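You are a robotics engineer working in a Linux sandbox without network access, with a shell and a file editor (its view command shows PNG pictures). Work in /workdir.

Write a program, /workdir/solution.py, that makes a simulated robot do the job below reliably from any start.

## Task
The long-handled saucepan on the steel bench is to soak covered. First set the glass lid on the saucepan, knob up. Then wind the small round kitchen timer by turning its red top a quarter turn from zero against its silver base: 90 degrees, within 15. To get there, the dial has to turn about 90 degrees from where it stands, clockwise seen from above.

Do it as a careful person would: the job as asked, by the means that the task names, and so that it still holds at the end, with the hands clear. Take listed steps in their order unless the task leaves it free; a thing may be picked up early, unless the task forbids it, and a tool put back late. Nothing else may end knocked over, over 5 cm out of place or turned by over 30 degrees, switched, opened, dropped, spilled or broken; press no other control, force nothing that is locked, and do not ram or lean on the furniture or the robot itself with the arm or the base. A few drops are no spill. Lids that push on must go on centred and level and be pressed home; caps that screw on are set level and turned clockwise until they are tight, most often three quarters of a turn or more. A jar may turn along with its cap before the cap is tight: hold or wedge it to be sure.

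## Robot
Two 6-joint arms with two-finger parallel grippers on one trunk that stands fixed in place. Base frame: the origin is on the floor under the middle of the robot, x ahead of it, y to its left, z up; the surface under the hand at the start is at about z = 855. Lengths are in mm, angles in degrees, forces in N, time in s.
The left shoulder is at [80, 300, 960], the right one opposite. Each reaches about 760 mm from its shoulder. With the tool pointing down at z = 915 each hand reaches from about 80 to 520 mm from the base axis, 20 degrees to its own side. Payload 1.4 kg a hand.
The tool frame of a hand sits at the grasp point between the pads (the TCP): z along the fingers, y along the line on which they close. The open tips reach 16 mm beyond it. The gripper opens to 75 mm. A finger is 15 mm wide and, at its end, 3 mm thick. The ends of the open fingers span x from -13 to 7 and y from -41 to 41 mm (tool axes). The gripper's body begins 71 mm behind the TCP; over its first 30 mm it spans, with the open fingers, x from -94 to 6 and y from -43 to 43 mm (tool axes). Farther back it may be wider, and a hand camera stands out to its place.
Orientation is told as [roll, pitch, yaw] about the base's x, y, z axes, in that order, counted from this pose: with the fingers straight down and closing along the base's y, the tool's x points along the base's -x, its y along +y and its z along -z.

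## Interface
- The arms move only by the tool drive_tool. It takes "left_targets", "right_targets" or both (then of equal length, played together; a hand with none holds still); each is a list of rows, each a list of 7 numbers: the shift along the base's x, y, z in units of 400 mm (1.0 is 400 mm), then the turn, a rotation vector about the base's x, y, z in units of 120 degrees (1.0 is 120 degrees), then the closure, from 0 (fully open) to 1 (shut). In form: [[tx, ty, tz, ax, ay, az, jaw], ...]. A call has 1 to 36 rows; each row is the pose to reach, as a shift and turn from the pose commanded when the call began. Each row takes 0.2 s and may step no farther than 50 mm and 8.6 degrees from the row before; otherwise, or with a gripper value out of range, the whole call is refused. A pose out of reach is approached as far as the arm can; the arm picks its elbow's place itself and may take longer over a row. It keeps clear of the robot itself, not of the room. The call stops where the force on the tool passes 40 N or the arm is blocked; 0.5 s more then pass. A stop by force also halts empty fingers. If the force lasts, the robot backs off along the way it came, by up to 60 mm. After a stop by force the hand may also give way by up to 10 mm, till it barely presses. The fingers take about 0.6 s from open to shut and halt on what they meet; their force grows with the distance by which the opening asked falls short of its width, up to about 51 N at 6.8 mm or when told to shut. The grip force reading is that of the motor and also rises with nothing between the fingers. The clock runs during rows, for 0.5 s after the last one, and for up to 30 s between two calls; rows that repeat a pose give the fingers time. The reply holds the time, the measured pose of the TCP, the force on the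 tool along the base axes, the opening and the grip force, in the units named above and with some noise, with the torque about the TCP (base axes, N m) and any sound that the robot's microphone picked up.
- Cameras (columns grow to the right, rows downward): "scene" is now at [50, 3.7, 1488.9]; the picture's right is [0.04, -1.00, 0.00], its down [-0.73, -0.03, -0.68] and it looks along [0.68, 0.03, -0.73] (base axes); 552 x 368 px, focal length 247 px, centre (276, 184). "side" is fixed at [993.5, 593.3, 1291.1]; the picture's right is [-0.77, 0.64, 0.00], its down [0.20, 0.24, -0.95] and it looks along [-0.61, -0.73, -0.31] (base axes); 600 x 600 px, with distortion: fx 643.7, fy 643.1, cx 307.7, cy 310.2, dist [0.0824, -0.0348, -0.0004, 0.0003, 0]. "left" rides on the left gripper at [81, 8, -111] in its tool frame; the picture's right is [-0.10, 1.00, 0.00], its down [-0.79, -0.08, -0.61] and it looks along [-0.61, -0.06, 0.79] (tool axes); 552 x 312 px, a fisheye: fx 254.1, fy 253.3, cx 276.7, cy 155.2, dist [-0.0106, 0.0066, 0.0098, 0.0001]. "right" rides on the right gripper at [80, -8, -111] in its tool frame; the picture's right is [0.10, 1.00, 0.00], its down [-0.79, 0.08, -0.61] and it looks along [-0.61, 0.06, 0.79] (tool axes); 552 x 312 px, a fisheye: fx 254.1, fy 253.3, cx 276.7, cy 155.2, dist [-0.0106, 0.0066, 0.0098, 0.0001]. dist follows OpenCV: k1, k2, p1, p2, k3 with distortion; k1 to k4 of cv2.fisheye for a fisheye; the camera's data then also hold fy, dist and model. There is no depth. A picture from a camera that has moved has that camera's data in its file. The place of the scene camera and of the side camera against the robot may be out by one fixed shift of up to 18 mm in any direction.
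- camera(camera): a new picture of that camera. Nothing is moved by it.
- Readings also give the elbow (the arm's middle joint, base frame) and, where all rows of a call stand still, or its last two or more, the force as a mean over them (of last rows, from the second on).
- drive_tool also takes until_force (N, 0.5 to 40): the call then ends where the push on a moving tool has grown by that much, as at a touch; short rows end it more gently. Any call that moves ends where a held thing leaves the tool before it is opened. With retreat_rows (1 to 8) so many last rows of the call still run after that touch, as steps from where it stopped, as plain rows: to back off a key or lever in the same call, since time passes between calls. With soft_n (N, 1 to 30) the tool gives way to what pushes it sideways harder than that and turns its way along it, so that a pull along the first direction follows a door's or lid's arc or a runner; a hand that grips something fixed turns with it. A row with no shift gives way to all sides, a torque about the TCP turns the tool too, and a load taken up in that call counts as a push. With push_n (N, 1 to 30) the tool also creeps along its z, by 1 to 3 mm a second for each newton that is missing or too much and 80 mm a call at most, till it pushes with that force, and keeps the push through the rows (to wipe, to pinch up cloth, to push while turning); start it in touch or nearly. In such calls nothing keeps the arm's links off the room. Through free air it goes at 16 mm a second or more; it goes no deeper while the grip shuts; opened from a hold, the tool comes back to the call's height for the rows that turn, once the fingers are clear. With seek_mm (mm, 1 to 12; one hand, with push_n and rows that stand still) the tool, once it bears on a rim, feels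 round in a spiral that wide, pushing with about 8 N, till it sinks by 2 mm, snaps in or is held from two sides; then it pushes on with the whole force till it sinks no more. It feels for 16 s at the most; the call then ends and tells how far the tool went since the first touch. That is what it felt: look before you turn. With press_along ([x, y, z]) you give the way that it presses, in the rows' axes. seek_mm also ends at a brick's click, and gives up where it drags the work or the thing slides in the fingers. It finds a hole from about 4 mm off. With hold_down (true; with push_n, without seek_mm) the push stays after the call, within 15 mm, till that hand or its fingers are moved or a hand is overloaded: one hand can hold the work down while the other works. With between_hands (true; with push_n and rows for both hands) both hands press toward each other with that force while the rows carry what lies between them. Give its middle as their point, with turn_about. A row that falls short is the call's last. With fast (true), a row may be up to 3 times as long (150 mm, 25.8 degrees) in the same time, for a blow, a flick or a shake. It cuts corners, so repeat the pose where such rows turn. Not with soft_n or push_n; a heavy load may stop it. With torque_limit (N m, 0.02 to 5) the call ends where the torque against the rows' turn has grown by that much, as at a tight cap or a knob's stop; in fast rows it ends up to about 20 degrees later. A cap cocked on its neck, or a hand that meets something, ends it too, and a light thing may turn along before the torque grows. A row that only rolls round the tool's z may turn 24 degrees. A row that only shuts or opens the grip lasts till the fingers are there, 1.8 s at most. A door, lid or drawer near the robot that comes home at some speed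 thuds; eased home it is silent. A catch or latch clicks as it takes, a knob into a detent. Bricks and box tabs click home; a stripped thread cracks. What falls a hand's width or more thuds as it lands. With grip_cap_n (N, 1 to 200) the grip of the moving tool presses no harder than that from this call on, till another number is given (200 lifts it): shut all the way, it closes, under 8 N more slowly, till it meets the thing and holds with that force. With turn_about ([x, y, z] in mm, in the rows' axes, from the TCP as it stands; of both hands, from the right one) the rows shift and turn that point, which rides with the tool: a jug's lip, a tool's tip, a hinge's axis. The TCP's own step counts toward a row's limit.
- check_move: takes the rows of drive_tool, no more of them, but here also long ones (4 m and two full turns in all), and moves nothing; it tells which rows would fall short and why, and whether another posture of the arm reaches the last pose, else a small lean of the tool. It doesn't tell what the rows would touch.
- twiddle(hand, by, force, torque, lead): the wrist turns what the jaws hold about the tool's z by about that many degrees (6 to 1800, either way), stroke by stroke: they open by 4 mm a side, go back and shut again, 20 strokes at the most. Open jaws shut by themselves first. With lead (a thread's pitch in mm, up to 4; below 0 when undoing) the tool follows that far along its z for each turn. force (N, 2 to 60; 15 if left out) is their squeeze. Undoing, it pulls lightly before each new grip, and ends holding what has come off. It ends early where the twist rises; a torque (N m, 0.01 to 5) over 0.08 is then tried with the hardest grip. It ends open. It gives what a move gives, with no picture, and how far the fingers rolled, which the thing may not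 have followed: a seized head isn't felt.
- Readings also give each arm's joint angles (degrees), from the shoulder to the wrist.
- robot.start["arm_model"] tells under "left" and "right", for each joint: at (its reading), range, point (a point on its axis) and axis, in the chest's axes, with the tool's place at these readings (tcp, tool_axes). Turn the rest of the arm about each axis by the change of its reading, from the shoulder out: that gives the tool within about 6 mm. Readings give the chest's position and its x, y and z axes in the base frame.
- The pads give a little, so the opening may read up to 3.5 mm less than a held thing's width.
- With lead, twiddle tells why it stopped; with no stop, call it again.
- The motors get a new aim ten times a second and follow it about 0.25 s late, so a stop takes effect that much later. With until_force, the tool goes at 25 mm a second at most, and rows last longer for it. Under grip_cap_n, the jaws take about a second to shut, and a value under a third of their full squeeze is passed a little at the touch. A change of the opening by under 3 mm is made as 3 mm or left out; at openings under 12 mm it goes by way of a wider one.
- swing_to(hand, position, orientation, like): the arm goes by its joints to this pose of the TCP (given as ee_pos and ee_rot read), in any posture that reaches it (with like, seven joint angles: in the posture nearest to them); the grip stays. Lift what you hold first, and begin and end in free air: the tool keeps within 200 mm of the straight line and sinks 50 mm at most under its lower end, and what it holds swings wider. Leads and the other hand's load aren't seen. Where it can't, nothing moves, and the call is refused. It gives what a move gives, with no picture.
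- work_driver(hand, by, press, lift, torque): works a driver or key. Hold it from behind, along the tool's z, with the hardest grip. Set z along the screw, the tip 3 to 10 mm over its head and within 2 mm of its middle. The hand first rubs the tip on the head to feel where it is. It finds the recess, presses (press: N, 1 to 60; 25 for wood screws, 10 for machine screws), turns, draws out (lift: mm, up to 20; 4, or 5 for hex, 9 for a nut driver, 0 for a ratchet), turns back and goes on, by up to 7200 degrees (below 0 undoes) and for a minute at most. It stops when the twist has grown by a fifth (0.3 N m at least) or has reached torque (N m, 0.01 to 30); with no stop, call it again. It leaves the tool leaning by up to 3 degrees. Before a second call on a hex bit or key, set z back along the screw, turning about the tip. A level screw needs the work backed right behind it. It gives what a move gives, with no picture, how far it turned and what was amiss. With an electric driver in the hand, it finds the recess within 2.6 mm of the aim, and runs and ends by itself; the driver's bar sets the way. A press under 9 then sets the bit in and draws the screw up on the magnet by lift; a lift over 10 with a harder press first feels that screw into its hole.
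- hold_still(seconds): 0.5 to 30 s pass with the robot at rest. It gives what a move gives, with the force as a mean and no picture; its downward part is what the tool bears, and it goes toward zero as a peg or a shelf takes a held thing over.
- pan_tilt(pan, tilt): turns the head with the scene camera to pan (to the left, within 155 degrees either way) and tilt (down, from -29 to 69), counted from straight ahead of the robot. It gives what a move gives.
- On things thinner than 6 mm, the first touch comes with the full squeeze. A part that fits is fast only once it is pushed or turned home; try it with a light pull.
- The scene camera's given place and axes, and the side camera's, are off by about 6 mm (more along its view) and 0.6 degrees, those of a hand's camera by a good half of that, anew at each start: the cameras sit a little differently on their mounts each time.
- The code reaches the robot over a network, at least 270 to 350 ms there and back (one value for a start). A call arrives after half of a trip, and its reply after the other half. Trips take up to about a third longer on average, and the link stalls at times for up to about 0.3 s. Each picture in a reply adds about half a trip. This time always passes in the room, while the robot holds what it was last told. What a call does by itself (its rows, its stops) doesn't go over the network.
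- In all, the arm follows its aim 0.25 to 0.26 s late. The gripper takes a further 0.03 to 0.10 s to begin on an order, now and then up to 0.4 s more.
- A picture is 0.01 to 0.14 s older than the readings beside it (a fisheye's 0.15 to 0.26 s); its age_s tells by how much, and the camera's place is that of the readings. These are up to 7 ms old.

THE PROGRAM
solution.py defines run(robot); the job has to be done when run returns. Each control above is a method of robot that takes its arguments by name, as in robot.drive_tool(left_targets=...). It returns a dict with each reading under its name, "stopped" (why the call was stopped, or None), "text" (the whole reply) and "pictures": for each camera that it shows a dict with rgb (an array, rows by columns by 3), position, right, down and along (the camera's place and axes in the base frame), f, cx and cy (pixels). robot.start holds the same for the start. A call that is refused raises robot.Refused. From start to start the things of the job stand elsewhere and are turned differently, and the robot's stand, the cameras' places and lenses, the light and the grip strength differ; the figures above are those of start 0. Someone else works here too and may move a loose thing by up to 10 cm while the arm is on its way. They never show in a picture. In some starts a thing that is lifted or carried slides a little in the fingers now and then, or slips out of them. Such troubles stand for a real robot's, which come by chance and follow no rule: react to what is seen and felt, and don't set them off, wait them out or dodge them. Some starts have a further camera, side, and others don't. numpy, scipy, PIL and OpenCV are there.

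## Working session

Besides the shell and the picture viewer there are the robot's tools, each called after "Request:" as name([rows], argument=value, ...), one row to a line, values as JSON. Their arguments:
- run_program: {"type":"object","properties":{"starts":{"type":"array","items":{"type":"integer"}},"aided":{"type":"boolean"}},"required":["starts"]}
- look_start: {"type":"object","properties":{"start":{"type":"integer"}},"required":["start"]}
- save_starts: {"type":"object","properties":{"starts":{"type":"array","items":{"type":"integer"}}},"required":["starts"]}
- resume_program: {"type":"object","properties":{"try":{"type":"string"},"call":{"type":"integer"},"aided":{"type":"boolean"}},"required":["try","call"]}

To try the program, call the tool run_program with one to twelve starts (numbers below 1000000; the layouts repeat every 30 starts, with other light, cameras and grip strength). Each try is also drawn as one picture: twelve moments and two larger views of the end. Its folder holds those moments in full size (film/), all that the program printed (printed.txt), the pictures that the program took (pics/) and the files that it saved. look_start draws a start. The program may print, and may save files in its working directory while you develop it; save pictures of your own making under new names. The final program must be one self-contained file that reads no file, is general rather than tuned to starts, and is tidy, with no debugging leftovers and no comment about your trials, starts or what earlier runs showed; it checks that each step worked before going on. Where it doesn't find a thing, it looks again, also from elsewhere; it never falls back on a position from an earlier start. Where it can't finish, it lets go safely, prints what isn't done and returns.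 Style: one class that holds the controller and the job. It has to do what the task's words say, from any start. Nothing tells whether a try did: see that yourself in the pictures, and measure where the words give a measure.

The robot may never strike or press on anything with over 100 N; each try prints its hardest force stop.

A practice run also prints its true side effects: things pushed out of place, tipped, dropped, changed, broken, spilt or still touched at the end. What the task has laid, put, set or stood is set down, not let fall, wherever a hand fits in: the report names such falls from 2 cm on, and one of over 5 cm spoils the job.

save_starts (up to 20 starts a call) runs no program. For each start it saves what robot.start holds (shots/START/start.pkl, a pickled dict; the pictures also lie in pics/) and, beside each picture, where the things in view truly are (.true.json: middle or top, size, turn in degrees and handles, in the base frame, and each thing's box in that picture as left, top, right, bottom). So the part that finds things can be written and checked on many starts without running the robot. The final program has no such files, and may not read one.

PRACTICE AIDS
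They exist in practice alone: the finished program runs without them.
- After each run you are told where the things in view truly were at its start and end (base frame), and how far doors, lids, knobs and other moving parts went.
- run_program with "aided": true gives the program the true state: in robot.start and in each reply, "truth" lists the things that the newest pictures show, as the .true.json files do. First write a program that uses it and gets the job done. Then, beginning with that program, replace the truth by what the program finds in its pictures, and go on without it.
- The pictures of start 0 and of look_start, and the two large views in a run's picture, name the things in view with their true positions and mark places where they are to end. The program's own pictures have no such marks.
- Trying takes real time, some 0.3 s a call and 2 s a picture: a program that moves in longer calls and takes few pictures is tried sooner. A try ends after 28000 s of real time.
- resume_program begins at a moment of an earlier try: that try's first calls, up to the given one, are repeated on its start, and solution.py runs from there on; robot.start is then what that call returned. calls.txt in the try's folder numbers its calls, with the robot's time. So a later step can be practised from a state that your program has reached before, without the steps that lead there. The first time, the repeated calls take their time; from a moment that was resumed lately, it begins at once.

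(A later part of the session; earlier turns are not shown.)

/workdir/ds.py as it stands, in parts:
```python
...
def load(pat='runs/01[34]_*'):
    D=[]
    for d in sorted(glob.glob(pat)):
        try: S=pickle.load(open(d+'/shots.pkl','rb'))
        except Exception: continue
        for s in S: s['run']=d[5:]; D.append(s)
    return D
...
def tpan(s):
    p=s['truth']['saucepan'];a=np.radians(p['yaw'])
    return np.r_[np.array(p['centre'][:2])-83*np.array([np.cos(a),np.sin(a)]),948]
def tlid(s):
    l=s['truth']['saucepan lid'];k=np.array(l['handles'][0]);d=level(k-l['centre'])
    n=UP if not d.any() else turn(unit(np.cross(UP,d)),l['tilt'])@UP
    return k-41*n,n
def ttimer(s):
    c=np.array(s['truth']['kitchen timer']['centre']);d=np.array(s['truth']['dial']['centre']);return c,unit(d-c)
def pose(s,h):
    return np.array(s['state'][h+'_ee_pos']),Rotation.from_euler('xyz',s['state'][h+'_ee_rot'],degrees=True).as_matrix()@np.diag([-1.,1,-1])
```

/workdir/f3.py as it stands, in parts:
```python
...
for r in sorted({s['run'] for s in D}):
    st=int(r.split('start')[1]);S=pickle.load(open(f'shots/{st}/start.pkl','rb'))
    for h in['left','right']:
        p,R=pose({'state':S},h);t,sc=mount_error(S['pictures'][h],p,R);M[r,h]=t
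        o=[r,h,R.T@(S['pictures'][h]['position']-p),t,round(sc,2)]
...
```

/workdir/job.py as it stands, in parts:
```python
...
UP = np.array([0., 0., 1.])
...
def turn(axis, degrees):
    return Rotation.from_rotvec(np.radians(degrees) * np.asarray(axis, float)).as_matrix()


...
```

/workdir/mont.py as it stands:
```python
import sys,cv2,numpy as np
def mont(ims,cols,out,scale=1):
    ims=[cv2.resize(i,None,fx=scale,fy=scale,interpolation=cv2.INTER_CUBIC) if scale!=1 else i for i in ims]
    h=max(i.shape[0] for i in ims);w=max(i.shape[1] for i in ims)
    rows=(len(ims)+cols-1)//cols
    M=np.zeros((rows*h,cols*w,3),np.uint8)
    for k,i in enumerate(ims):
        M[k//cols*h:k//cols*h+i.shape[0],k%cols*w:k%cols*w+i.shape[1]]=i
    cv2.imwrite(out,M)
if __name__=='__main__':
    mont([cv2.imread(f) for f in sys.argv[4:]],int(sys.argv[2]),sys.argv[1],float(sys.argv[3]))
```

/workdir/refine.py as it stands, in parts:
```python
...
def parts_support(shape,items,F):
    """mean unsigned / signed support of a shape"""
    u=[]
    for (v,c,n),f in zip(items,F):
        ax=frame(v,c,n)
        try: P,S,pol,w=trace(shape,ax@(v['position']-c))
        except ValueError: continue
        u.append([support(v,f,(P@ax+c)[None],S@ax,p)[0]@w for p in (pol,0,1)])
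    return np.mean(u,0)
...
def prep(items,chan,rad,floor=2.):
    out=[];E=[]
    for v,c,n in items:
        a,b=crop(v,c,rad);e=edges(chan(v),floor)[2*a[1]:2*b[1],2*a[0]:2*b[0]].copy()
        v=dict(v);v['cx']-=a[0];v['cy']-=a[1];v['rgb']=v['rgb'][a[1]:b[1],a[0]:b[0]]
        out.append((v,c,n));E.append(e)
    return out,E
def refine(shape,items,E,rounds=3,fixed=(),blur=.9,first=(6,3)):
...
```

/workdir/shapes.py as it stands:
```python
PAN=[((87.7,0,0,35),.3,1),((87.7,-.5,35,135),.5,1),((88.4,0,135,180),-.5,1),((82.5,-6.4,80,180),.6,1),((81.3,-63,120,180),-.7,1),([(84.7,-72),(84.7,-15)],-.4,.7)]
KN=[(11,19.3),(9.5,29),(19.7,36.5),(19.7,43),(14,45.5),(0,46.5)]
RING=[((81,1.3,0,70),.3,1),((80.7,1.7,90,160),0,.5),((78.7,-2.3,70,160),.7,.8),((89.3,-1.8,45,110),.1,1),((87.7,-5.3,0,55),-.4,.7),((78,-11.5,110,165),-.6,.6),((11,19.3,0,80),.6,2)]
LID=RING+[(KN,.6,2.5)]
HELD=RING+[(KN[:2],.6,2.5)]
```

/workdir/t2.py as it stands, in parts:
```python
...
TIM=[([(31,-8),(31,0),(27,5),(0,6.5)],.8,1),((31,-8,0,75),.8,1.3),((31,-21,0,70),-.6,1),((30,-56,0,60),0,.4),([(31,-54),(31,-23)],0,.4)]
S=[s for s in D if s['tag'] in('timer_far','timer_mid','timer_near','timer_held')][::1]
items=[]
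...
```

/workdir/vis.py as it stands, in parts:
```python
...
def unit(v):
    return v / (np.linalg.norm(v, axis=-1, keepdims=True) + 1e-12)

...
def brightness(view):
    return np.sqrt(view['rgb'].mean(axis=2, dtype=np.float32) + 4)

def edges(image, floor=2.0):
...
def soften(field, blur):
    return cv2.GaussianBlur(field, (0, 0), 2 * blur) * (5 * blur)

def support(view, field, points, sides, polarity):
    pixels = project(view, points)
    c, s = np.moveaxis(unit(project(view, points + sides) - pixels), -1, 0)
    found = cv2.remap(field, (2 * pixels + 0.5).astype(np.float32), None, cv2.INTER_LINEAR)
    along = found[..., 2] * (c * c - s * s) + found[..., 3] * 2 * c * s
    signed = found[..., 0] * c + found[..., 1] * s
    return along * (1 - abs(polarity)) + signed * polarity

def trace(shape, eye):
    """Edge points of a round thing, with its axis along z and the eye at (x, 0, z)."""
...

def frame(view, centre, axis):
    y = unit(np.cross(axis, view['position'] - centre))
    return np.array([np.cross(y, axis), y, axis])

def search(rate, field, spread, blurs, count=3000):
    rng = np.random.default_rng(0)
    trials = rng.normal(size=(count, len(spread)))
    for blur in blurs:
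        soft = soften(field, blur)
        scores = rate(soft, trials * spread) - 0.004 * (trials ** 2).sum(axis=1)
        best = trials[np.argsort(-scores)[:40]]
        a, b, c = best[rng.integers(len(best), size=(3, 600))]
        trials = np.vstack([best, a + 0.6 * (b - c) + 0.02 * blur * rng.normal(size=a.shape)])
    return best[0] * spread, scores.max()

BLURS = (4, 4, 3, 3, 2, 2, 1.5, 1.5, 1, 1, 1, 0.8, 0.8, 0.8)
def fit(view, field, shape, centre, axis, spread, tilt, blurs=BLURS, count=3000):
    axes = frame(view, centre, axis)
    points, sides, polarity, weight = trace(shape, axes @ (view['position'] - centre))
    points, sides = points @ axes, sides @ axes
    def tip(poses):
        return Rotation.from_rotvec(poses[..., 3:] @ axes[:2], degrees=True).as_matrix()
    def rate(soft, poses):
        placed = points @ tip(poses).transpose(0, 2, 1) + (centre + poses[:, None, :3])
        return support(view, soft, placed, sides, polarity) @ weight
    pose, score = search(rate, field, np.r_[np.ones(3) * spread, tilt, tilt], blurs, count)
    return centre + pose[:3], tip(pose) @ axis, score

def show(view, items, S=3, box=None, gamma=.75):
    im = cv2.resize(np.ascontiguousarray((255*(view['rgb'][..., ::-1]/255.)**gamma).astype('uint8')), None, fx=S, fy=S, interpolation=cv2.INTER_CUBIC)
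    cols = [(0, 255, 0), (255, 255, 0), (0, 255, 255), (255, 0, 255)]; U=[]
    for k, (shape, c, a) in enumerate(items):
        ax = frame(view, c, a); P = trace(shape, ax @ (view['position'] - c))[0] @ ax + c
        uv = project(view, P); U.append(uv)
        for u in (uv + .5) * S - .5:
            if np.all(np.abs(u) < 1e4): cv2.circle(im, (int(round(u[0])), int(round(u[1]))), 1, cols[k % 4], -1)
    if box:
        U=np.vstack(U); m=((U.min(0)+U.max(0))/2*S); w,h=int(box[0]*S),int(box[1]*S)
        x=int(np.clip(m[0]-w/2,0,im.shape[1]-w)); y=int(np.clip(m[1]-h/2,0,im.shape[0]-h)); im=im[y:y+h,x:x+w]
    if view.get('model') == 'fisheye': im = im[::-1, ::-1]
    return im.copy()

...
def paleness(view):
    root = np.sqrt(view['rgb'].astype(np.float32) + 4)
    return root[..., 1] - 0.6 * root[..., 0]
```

View /workdir/v/a.png

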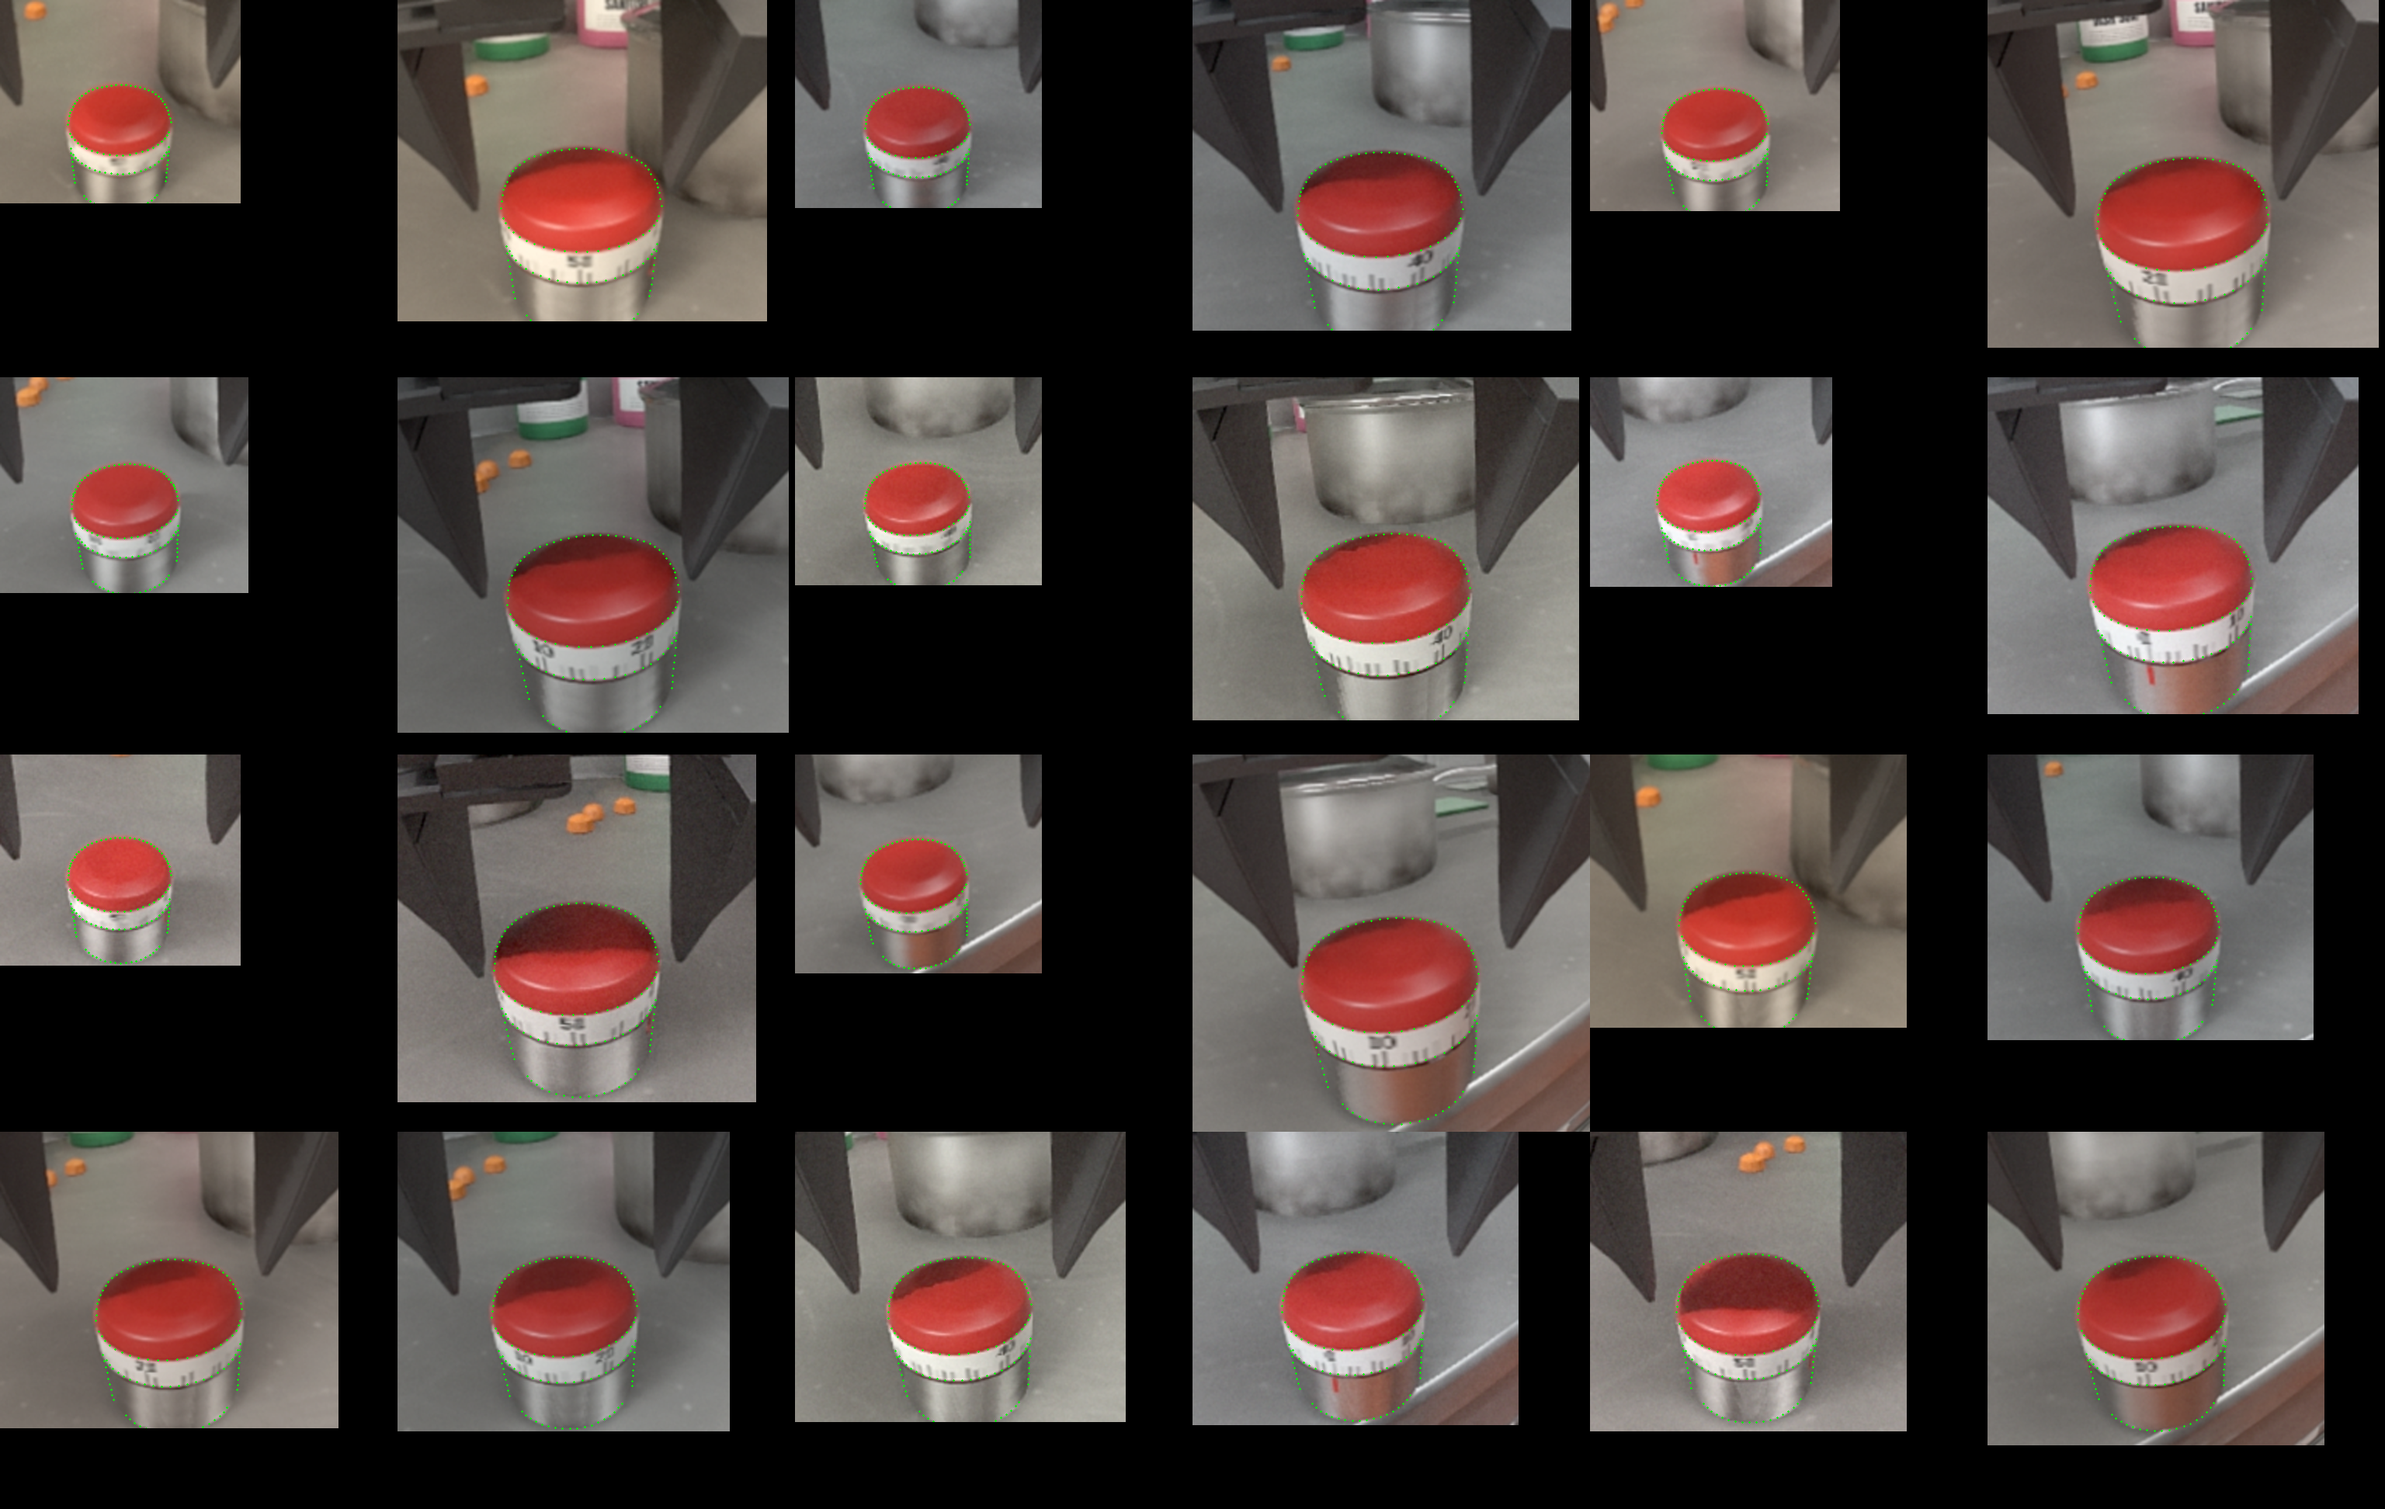

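```bash
cd /workdir; cat > t3.py <<'E'
from refine import *
from job import between,angle
D=pickle.load(open('v/D.pkl','rb'))
TIM=[([(32,-9),(30,0),(27,5),(0,6.5)],.8,1),((31,-8,0,75),.8,1.3),((30.7,-22,0,70),-.6,1),((28.5,-55,0,60),0,.4),([(31,-54),(31,-23)],0,.4)]
S=[s for s in D if s['tag'] in('timer_far','timer_near','timer_held')]
items=[]
for s in S:
    v=s['pic'];c,a=ttimer(s);c,n,sc=fit(v,edges(paleness(v)),TIM,c+39*a+[5,0,-5],a,7,4);items.append((v,c,n))
items,E=prep(items,paleness,85);F=[soften(e,.9) for e in E]
base=items
for dt in (-2,-4,-6):
    items=[(v,c-0.03*(c-v['position']),turn(frame(v,c,n)[1],-dt)@n) for v,c,n in base]
    shape=[[np.array(p,float),a,b] for p,a,b in [([(30,-8),(29.5,-1),(28,3),(24,5.5),(0,7)],.8,1),((30,-8,0,75),.8,1.3),((30,-21,0,70),-.6,1),((28.5,-53,0,60),0,.4),([(30,-52),(30,-23)],0,.4)]]
    for it in range(5):
        for k,part in enumerate(shape):
            p=part[0];idx=[(0,),(1,)] if p.ndim==1 else [(i,j) for i in range(len(p)) for j in (0,1) if p[i,0]>0 or j]
            best=parts_support([part],items,F)[0]
            for step in(1,.5,.25):
                for ix in idx:
                    if k==1 or (k==0 and ix==(0,1)):continue
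                    for d in(step,-step):
                        p[ix]+=d;s=parts_support([part],items,F)[0]
                        if s>best+(1e-3 if p.ndim>1 else 0):best=s;break
                        p[ix]-=d
        sc=[]
        for k,((v,c,n),e) in enumerate(zip(items,E)):
            c,n,s=fit(v,e,shape,c,n,2,.01 if it<4 else 2,blurs=(1.5,1,1,.8,.8,.8),count=600);items[k]=(v,c,n);sc.append(s)
    print(dt,np.mean(sc).round(3),[p[0].tolist() for p in shape],[parts_support([p],items,F).round(2).tolist() for p in shape])
    for tag in('timer_far','timer_near','timer_held'):
        print('  ',tag,np.mean([np.r_[c-ttimer(s)[0]-39*UP,np.degrees(n[:2])] for s,(v,c,n) in zip(S,items) if s['tag']==tag],0))
E
time python3 t3.py
```

```text
-2 0.886 [[[31.0, -8.0], [29.5, -1.5], [27.5, 2.75], [22.25, 5.5], [0.0, 7.0]], [30.0, -8.0, 0.0, 75.0], [30.75, -21.0, 0.0, 70.0], [29.25, -53.5, 0.0, 60.0], [[30.25, -54.5], [31.25, -16.0]]] [[0.96, 0.95, 0.97], [1.01, 1.0, 1.01], [0.94, 0.94, -0.95], [0.56, 0.56, -0.04], [0.54, 0.54, 0.16]]
   timer_far [ 1.6  0.2 -3.4  4.1 -1.3]
   timer_near [ 2.   1.2 -2.3  4.  -1.2]
   timer_held [ 2.4  1.1 -2.2  4.  -1.2]
-4 0.841 [[[31.25, -8.0], [29.5, -1.0], [27.25, 2.5], [22.25, 5.0], [0.0, 7.0]], [30.0, -8.0, 0.0, 75.0], [31.0, -20.5, 0.0, 70.0], [30.5, -53.5, 0.0, 60.0], [[30.75, -56.5], [31.25, -17.0]]] [[0.95, 0.94, 0.96], [1.0, 0.99, 1.0], [0.88, 0.87, -0.9], [0.42, 0.42, 0.19], [0.48, 0.48, 0.15]]
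   timer_far [ 2.   0.1 -3.6  3.1 -0.9]
   timer_near [ 1.8  1.3 -1.9  3.3 -1. ]
   timer_held [ 2.1  1.3 -1.7  3.5 -1.1]
-6 0.746 [[[31.0, -8.0], [29.25, -0.25], [26.75, 2.25], [22.0, 4.5], [0.0, 7.0]], [30.0, -8.0, 0.0, 75.0], [31.25, -19.5, 0.0, 70.0], [30.5, -54.25, 0.0, 60.0], [[31.0, -56.5], [31.25, -14.75]]] [[0.91, 0.9, 0.91], [0.98, 0.97, 0.98], [0.61, 0.58, -0.64], [0.43, 0.43, 0.26], [0.45, 0.45, 0.07]]
   timer_far [ 1.7  0.2 -3.1  2.4 -0.5]
   timer_near [ 1.1  1.6 -1.1  3.  -0.8]
   timer_held [ 1.7  1.4 -1.1  2.8 -0.6]
real	2m10.677s
user	2m5.899s
sys	0m2.002s
```

```bash
cd /workdir; cat >> shapes.py <<'E'
TIMER=[([(31,-8),(29.5,-1.5),(27.5,2.7),(22.3,5.5),(0,7)],.8,1),((30,-8,0,75),.8,1.3),((30.7,-21,0,70),-.6,1),((29.3,-53.5,0,60),0,.4),([(30.5,-52),(31,-22)],0,.4)]
E
cat > g1.py <<'E'
from refine import *
from hough import hough
D=pickle.load(open('v/D.pkl','rb'))
FOOT=[((28,0,0,90),.3,1),([(31,-47),(31,-4),(28,0),(0,0)],0,1),((31,-48,0,70),-.5,1)]
S=[s for s in D if s['tag'].startswith('foot')]
items=[];L=[]
for s in S:
    v=s['pic'];c,a=ttimer(s);p,R=pose(s,'right');c,n,sc=fit(v,edges(brightness(v)),FOOT,c+17*R[:,2]*-1,-R[:,2],10,4);items.append((v,c,n))
    i=show(v,[(FOOT,c,n)],S=2,box=(130,140),gamma=.55);cv2.putText(i,'%s %.2f'%(s['run'][4:],sc),(5,15),0,.5,(0,255,0),1);L.append(i)
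mont(L[:48],8,'v/a.png')
pickle.dump([(s,c,n) for s,(v,c,n) in zip(S,items)],open('v/footfits.pkl','wb'))
E
time python3 g1.py
```

```text
real	0m26.697s
user	0m26.233s
sys	0m1.062s
```

View /workdir/v/a.png

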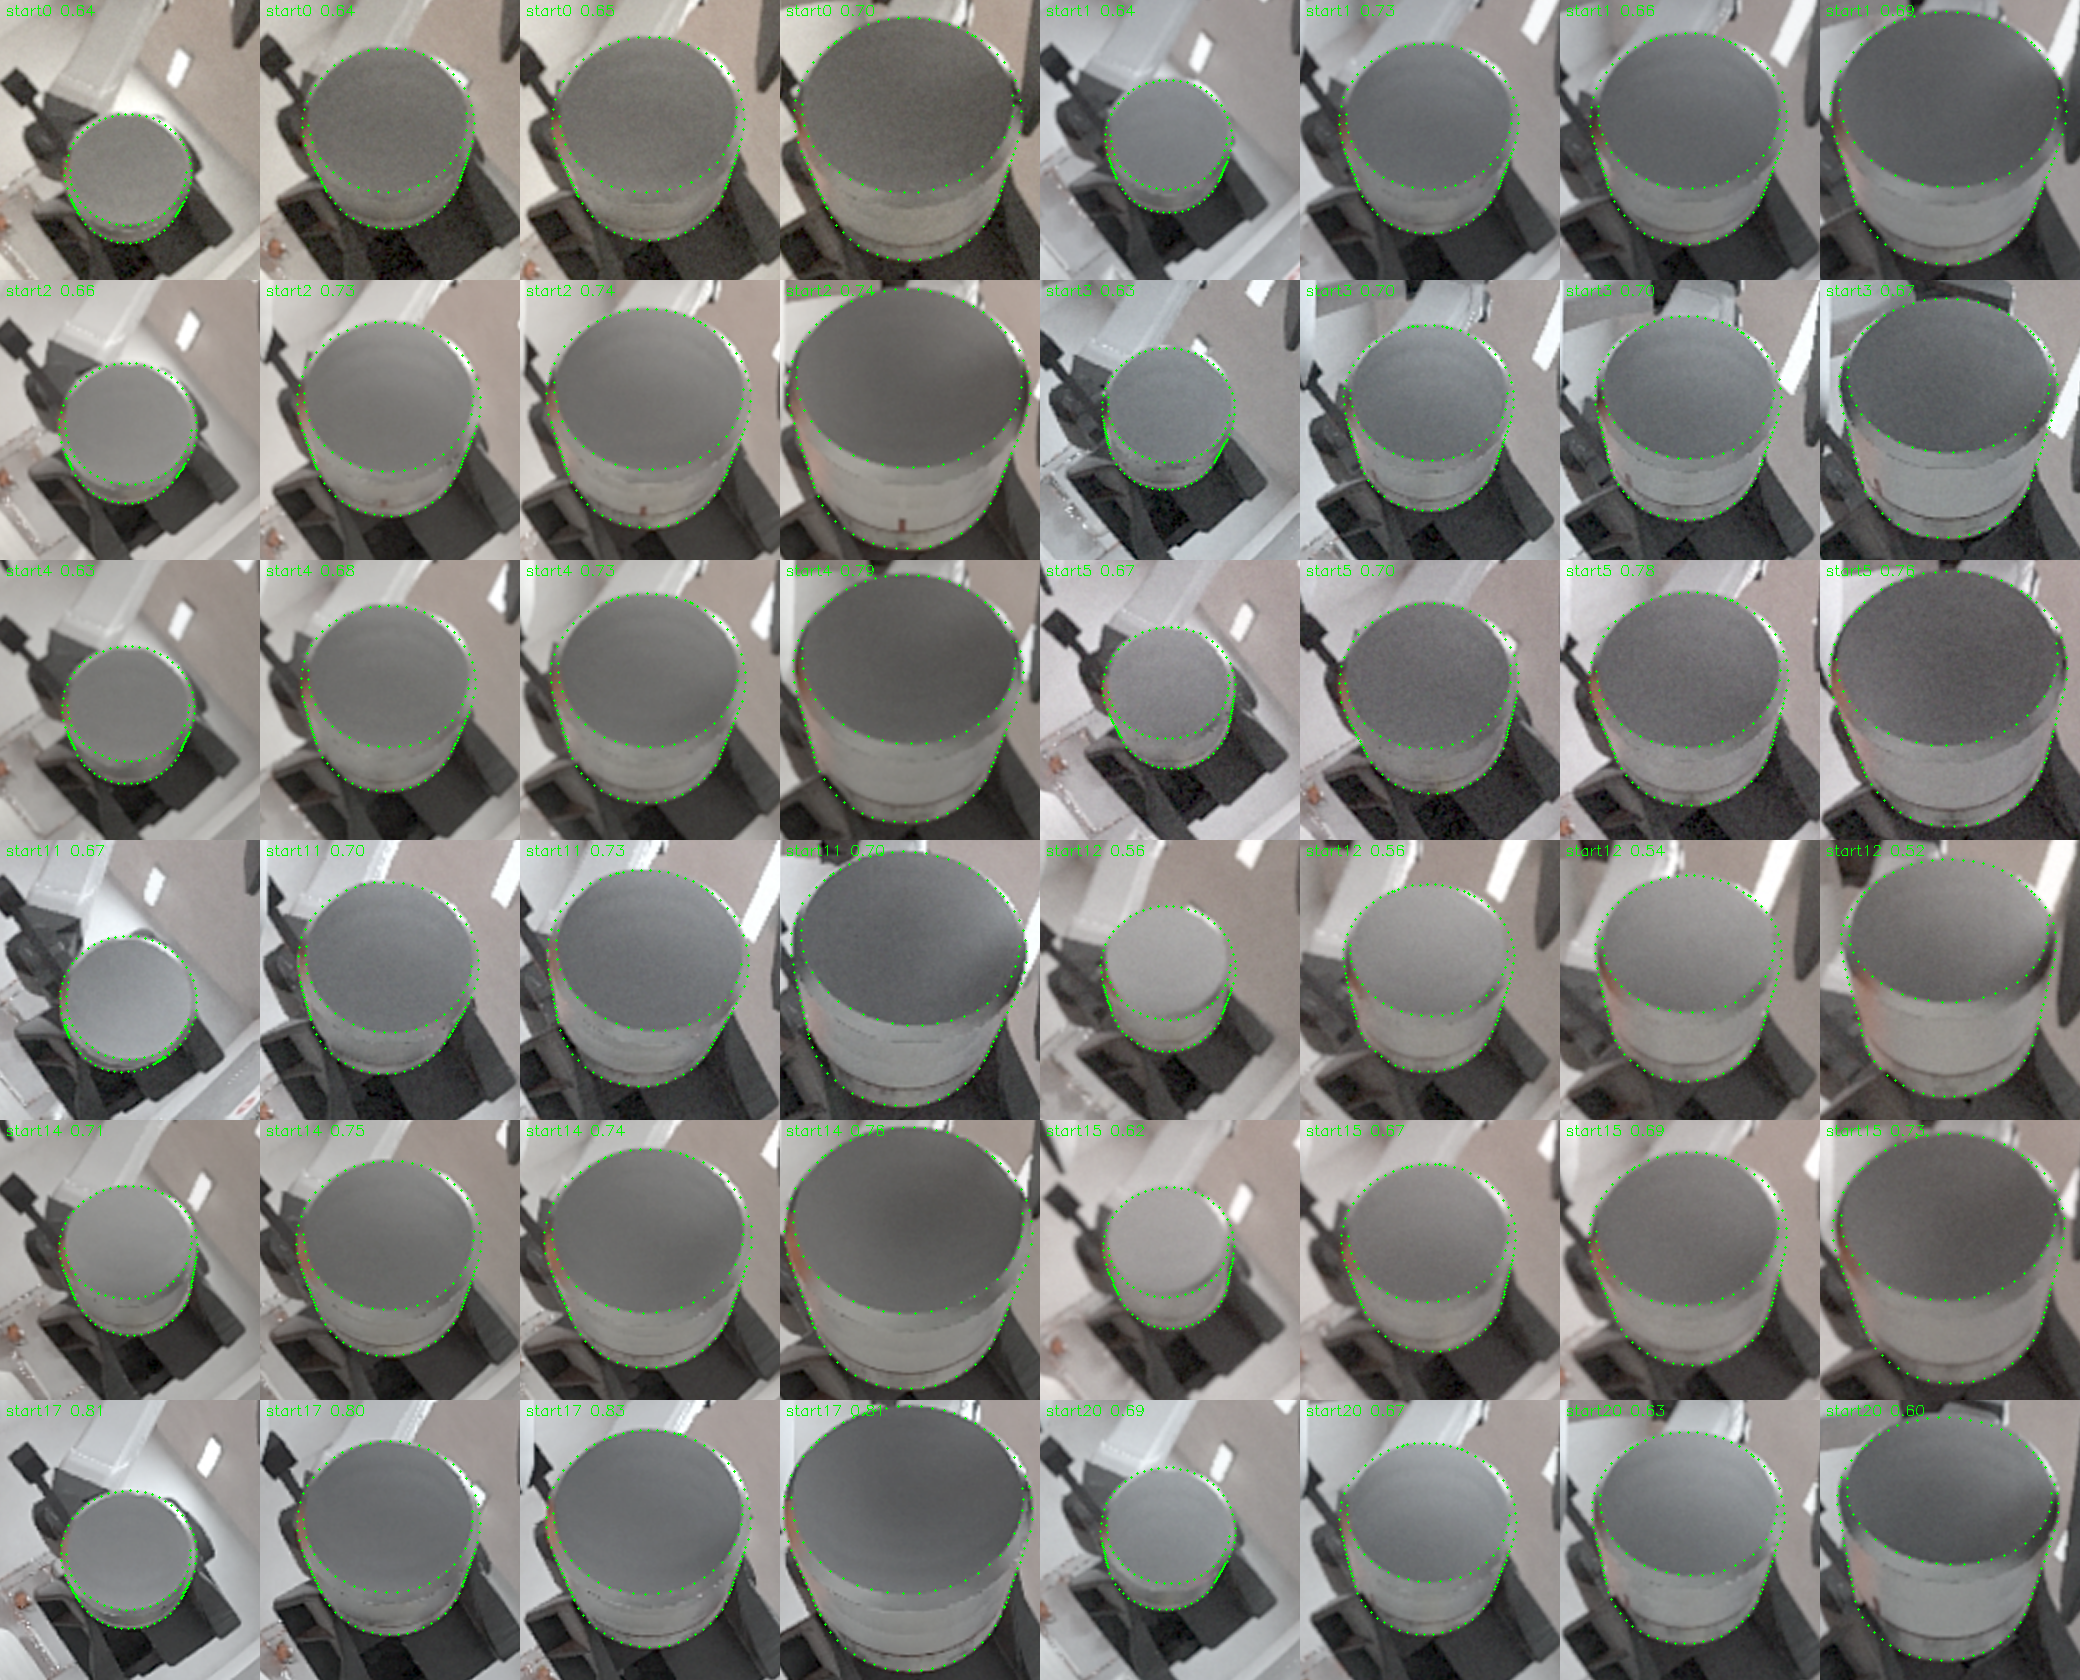

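```bash
cd /workdir; cat > g2.py <<'E'
from refine import *
R=pickle.load(open('v/footfits.pkl','rb'))
FOOT=[((28,0,0,90),.3,1),((28,0,90,180),.2,1),([(31,-47),(31,-5),(28,0)],-.2,1),((31,-48,0,70),-.7,1),((31,-35,0,55),0,.5)]
items,E=prep([(s['pic'],c,n) for s,c,n in R],brightness,70)
shape,items=refine(FOOT,items,E,fixed={(2,0,0),(2,1,0),(0,1)},first=(3,2),rounds=4)
for tag in('foot_45','foot_22','foot_-9','foot_in'):
    X=np.array([np.r_[pose(s,'right')[1].T@(c-(ttimer(s)[0]-17*pose(s,'right')[1][:,2])),np.degrees(pose(s,'right')[1].T@n)[:2]] for (s,_,_),(v,c,n) in zip(R,items) if s['tag']==tag]);print(tag,X.mean(0),X.std(0))
D=pickle.load(open('v/D.pkl','rb'))
for (s,_,_),(v,c,n) in zip(R,items):
    p,Q=pose(s,'right')
    if s['tag']=='foot_in': print(s['run'],Q.T@(c-p),np.degrees(Q.T@n)[:2],[d['truth']['dial']['now'] for d in D if d['run']==s['run'] and d['tag']=='timer_after'])
E
time python3 g2.py
```

```text
round 0 score 0.662 min 0.479
round 1 score 0.726 min 0.558
round 2 score 0.730 min 0.565
round 3 score 0.732 min 0.571
[28.0, 0.0, 0.0, 90.0] [0.3, 1] [0.57, 0.68, 0.32]
[28.0, 0.25, 90.0, 180.0] [0.2, 1] [0.77, 0.79, 0.7]
[[31.0, -51.0], [31.0, -7.5], [31.25, -4.0]] [-0.2, 1] [0.8, 0.82, -0.76]
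[31.0, -49.0, 0.0, 70.0] [-0.7, 1] [0.92, 0.95, -0.91]
[30.0, -34.75, 0.0, 55.0] [0, 0.5] [0.69, 0.69, -0.46]
foot_45 [-1.3 -0.3  0.   0.4  0.4] [10.6  3.   2.9  2.6  2.5]
foot_22 [-2.3 -1.1  0.7 -1.1  1.1] [10.7  2.5  3.3  2.6  2.3]
foot_-9 [-2.6 -1.2  1.  -0.7  0.8] [10.6  2.2  3.4  2.7  2.2]
foot_in [-2.9 -1.3  1.3 -0.7  0.7] [10.4  2.   3.3  2.8  2.2]
013_start0 [ 6.3 -5.1 -0.3] [-0.8  1.4] [90.9]
013_start1 [ 0.6 -2.2 -8.1] [-0.6  1. ] [91.4]
013_start2 [-4.  -1.2 -9.7] [ 1.1 -2.2] [92.0]
013_start3 [-12.3   0.5  -9.7] [ 3.5 -1. ] [89.5]
013_start4 [ 8.6 -0.8 -7.5] [-1.5 -0.1] [91.1]
013_start5 [ 3.1  3.9 -9.1] [-2.9  2.4] [94.9]
014_start11 [-11.7   0.1 -13.2] [ 4.6 -3.4] [84.5]
014_start12 [-13.9  -3.2  -1.2] [-2.7  2.9] [92.3]
014_start14 [18.8 -1.8 -3.5] [-5.9  2.1] [93.2]
014_start15 [ 4.3  2.1 -7. ] [-4.7  3.3] [92.0]
014_start17 [  6.4   0.9 -12. ] [ 0.  -0.3] [91.3]
014_start20 [-19.4  -2.8 -12.8] [ 1.6 -1.8] [90.7]
014_start25 [ 2.9 -2.3 -5.6] [-2.9  5.5] [94.6]
014_start26 [-14.   -0.8  -7.1] [1.  0.2] [77.5]
014_start6 [-12.5  -0.6  -8.3] [1.2 0.4] [88.1]
014_start9 [-7.7 -1.  -6.1] [-2.4  0.9] [92.3]
real	0m50.446s
user	0m49.228s
sys	0m1.849s
```

```bash
cd /workdir; cat >> shapes.py <<'E'
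FOOT=[((28,0,0,180),.3,1),([(31,-50),(31,-4)],-.4,1),((31,-49,0,70),-.7,1),((30,-35,0,55),-.3,.5)]
E
python3 - <<'E'
import re
s=open('vis.py').read()
a=s.index('def frame(');b=s.index('def show(')
s=s[:a]+'''def frame(view, centre, axis):
    y = unit(np.cross(axis, view['position'] - centre))
    return np.stack(np.broadcast_arrays(np.cross(y, axis), y, axis), axis=-2)

def search(rate, field, spread, blurs, count=3000):
    rng = np.random.default_rng(0)
    trials = rng.normal(size=(count, len(spread)))
    for blur in blurs:
        soft = soften(field, blur)
        for _ in range(3):
            scores = np.hstack([rate(soft, batch * spread) for batch in np.array_split(trials, 1 + len(trials) // 2000)])
            scores -= 0.004 * (trials ** 2).sum(axis=1)
            best = trials[np.argsort(-scores)[:40]]
            a, b, c = best[rng.integers(len(best), size=(3, 500))]
            step = rng.choice([0, 0.6], size=(len(a), 1), p=[0.3, 0.7])
            trials = np.vstack([best, a + step * (b - c) + 0.4 * blur * rng.normal(size=a.shape) / np.maximum(spread, 4)])
    return best[0] * spread, scores.max()

BLURS = (4, 2.5, 1.5, 1, 0.8)
def fit(view, field, shape, centre, axis, spread, tilt, blurs=BLURS, count=3000):
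    axes = frame(view, centre, axis)
    points, sides, polarity, weight = trace(shape, axes @ (view['position'] - centre))
    def tip(poses):
        return Rotation.from_rotvec(poses[..., 3:] @ axes[:2], degrees=True).apply(axis)
    def rate(soft, poses):
        frames = frame(view, centre + poses[:, :3], tip(poses))
        return support(view, soft, points @ frames + (centre + poses[:, None, :3]), sides @ frames, polarity) @ weight
    pose, score = search(rate, field, np.r_[np.ones(3) * spread, tilt, tilt], blurs, count)
    return centre + pose[:3], tip(pose), score

'''+s[b:]
open('vis.py','w').write(s)
E
cat > s1.py <<'E'
from refine import *
from shapes import *
import json,time
D=[s for s in pickle.load(open('v/D.pkl','rb')) if s['tag']=='survey']
for st in range(0,30,3):
    S=pickle.load(open(f'shots/{st}/start.pkl','rb'));T=json.load(open(f'shots/{st}/pics/000_scene.true.json'))
    T=T if isinstance(T,list) else T['things']
    D.append(dict(run='s%d'%st,pic=S['pictures']['scene'],truth={t['name']:t for t in T}))
L=[];R=[]
for s in D:
    v=s['pic'];t0=time.time();e=edges(brightness(v));B=(2.5,1.5,1,.8)
    p=fit(v,e,PAN,np.array([580,0,948.]),UP,[130,200,6],.3,B,12000)
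    l=fit(v,e,LID,np.array([560,-100,866.]),UP,[130,200,6],.3,B,12000)
    l2=fit(v,e,LID,p[0]+5*UP,UP,[12,12,3],3,B,2000)
    t=fit(v,edges(paleness(v)),TIMER,np.array([480,100,911.]),UP,[130,200,6],.3,B,12000)
    print(s['run'],'pan',p[0]-tpan(s),'%.2f'%p[2],'lid',l[0]-tlid(s)[0],'%.2f'%l[2],'on pan' if tlid(s)[0][2]>900 else '      ','%.2f'%l2[2],'tim',t[0]-ttimer(s)[0]-39*UP,'%.2f'%t[2],'%.1fs'%(time.time()-t0))
    R.append((s,p,l,l2,t))
    L.append(show(v,[(PAN,*p[:2]),(LID,*l[:2]),(TIMER,*t[:2])],S=3,box=(210,130)))
mont(L[:12],3,'v/a.png');pickle.dump(R,open('v/scenefits.pkl','wb'))
E
time python3 s1.py
```

```text
013_start0 pan [ 16.3 -10.3   7. ] 0.75 lid [ 9.3 -8.6  7.3] 0.62        0.34 tim [27.7 -5.8 -4.7] 0.88 1.9s
013_start0 pan [38.2 -9.5 -4.3] 0.60 lid [100.7 -19.5 -83.1] 0.23 on pan 0.54 tim [28.  -5.7 -5.1] 0.88 1.8s
013_start1 pan [-13.2  -9.7  10. ] 0.70 lid [-16.  -10.6  13.7] 0.65        0.35 tim [-12.2  -7.6   1.5] 0.77 1.8s
013_start1 pan [ 6.4 -7.6 -1.7] 0.60 lid [ 66.4   1.8 -93.9] 0.24 on pan 0.51 tim [-12.4  -7.8   1.9] 0.79 1.7s
013_start2 pan [ 0.7 -5.  14.5] 0.72 lid [-3.  -4.1 14.1] 0.63        0.33 tim [9.2 0.8 0.7] 0.82 1.8s
013_start2 pan [18.8 -2.6  4.9] 0.62 lid [ 90.1 -13.4 -81.5] 0.26 on pan 0.62 tim [9.3 0.6 0.5] 0.82 1.8s
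013_start3 pan [-10.2  -4.4   0.3] 0.72 lid [-15.   -4.6   4.2] 0.72        0.39 tim [-7.6 -2.1 -5.6] 0.82 1.7s
013_start3 pan [-10.5  -4.5   0.7] 0.70 lid [-15.6  -4.2   6.3] 0.73        0.38 tim [-8.1 -2.4 -4.9] 0.79 1.8s
013_start3 pan [ 7.8 -4.2 -9.9] 0.55 lid [ 51.6   1.4 -73.6] 0.25 on pan 0.53 tim [-8.2 -2.5 -4.6] 0.77 1.8s
013_start4 pan [ -0.9 -13.9   8.8] 0.68 lid [ -7.8 -13.1  10.6] 0.54        0.37 tim [ 1.9 -8.5  1.3] 0.77 1.7s
013_start4 pan [ 15.3 -12.3   1. ] 0.59 lid [ 84.6 -20.7 -84. ] 0.25 on pan 0.49 tim [ 1.8 -8.9  1.6] 0.76 1.8s
013_start5 pan [16.2 -2.   3.2] 0.73 lid [11.8 -0.8  7.3] 0.65        0.36 tim [17.8 -0.6 -4.5] 0.78 1.8s
013_start5 pan [16.3 -2.   3.1] 0.74 lid [12.  -0.7  7.7] 0.60        0.37 tim [17.8 -0.4 -4.4] 0.78 1.8s
013_start5 pan [34.   0.  -5.1] 0.56 lid [105.7  14.6 -94.3] 0.24 on pan 0.46 tim [17.6 -0.6 -4.2] 0.79 1.8s
014_start11 pan [ 3.8  4.8 14.2] 0.64 lid [-3.4  1.7 16.3] 0.53        0.32 tim [ 9.4 13.7  1.1] 0.82 1.7s
014_start11 pan [25.1  5.6  4.4] 0.57 lid [112.   24.2 -96.1] 0.24 on pan 0.48 tim [ 8.7 13.1  1.9] 0.81 1.7s
014_start12 pan [-7.9 12.9 -2.3] 0.68 lid [-15.   14.6   2.5] 0.54        0.32 tim [-7.8 13.3 -6.1] 0.76 1.8s
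014_start12 pan [  9.7  13.4 -10.1] 0.51 lid [ 75.5  14.9 -71.3] 0.25 on pan 0.49 tim [-7.9 13.3 -6. ] 0.78 1.8s
014_start14 pan [-4.4  4.9 -1.4] 0.73 lid [-10.7   6.1   1.8] 0.64        0.36 tim [-2.4  5.8 -7.2] 0.83 1.8s
014_start14 pan [-6.2  5.5 -0.7] 0.61 lid [ 89.2  -0.9 -84.5] 0.28 on pan 0.55 tim [-3.5  5.5 -5.5] 0.84 1.8s
014_start14 pan [-5.9  5.8 -0.8] 0.61 lid [ 87.5  -1.3 -82.5] 0.28 on pan 0.56 tim [-2.7  5.7 -6.9] 0.85 1.9s
014_start14 pan [-5.1  4.9 -0.7] 0.61 lid [ 78.5   9.9 -77.7] 0.27 on pan 0.54 tim [-3.2  5.5 -6.2] 0.85 1.8s
014_start15 pan [ 2.7 15.3  7.3] 0.70 lid [-2.2 15.6  8.3] 0.65        0.34 tim [ 5.5 15.1 -1. ] 0.84 1.8s
014_start15 pan [24.5 17.3 -5.7] 0.57 lid [ 85.1  15.9 -82.5] 0.25 on pan 0.46 tim [ 6.2 15.2 -1.7] 0.81 1.8s
014_start15 pan [24.6 17.4 -5.9] 0.56 lid [ 84.6  15.4 -82. ] 0.25 on pan 0.46 tim [ 5.2 14.9 -1.2] 0.82 1.8s
014_start17 pan [-2.6 -2.1  5.1] 0.72 lid [-7.8  0.6  6.9] 0.57        0.36 tim [ 8.6  2.9 -4.5] 0.85 1.7s
014_start17 pan [16.7 -2.3 -3. ] 0.61 lid [ 91.4 -10.4 -89.9] 0.31 on pan 0.58 tim [ 9.1  3.1 -5. ] 0.84 1.8s
014_start20 pan [-5.5  8.  11.6] 0.76 lid [-6.1  7.4 12.4] 0.69        0.36 tim [-2.5  7.1  6.3] 0.86 1.8s
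014_start20 pan [15.6 12.1  0.7] 0.58 lid [ 92.9  23.9 -98.7] 0.28 on pan 0.59 tim [-1.5  7.2  4.5] 0.88 1.7s
014_start25 pan [-8.9  1.5  6.3] 0.68 lid [-12.9   0.9   8.5] 0.66        0.35 tim [-10.5   0.9   2.6] 0.75 1.8s
014_start25 pan [ 9.3  7.9 -5.3] 0.52 lid [ 60.9   9.2 -78.2] 0.24 on pan 0.51 tim [-9.8  1.2  1.6] 0.73 1.7s
014_start26 pan [-17.2  -2.9   2.8] 0.75 lid [-23.   -2.7   7.4] 0.69        0.39 tim [-9.5  2.  -7.2] 0.85 1.8s
014_start26 pan [ 3.8  3.3 -8. ] 0.54 lid [ 57.5   3.5 -78.7] 0.25 on pan 0.53 tim [-9.5  1.9 -7.2] 0.83 1.7s
014_start6 pan [  3.6 -12.9  12.3] 0.74 lid [  0.3 -14.6  13.7] 0.56        0.32 tim [13.7 -9.2 -2. ] 0.84 1.7s
014_start6 pan [ 26.  -10.8  -0. ] 0.60 lid [ 87.2 -19.7 -75.7] 0.19 on pan 0.55 tim [14.6 -8.8 -3. ] 0.83 1.7s
014_start9 pan [ 1.1 -5.9  3.6] 0.73 lid [-3.  -7.5 10.1] 0.62        0.41 tim [ 2.3 -6.6 -0. ] 0.75 1.8s
014_start9 pan [16.3 -4.1 -4. ] 0.59 lid [ 78.5   2.3 -79.6] 0.26 on pan 0.55 tim [ 2.  -6.5  0.1] 0.76 1.7s
s0 pan [ 14.7 -10.5   7.8] 0.74 lid [ 9.9 -8.4  6.2] 0.53        0.33 tim [29.3 -5.5 -6.7] 0.85 1.7s
s3 pan [-10.1  -4.4   0.3] 0.72 lid [-14.4  -4.    3.8] 0.70        0.38 tim [-8.3 -2.5 -4.7] 0.77 1.7s
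s6 pan [ -0.2 -12.7  12.5] 0.71 lid [  0.7 -14.2  10.1] 0.54        0.35 tim [11.5 -8.4 -3.7] 0.85 1.7s
s9 pan [-2.  -6.1  3.6] 0.72 lid [-4.8 -7.5  8.4] 0.63        0.37 tim [-0.4 -6.1 -0.1] 0.81 1.8s
s12 pan [-5.8 13.3  2.2] 0.71 lid [-10.5  14.8   3.8] 0.50        0.32 tim [-3.7 14.8 -4.4] 0.80 1.8s
s15 pan [ 5.2 13.7  9.7] 0.73 lid [ 0.  14.6 11.4] 0.62        0.35 tim [ 9.9 14.7  0.3] 0.87 1.7s
s18 pan [ 6.2  0.4 -2.1] 0.73 lid [-0.2  1.3  2.1] 0.61        0.32 tim [ 169.4 -153.7   -3. ] 0.32 1.7s
s21 pan [25.8 14.2  3.5] 0.69 lid [21.9 17.   3. ] 0.56        0.36 tim [30.5 15.5 -3.5] 0.76 1.7s
s24 pan [11.8 11.1  4. ] 0.71 lid [10.5 11.5  2.8] 0.54        0.34 tim [11.2 11.9  1.6] 0.77 1.8s
s27 pan [-3.2  8.1 13. ] 0.74 lid [-8.3  9.3 14.3] 0.65        0.35 tim [ 3.3 13.1  3.9] 0.88 1.7s
real	1m24.058s
user	1m24.626s
sys	0m3.142s
```

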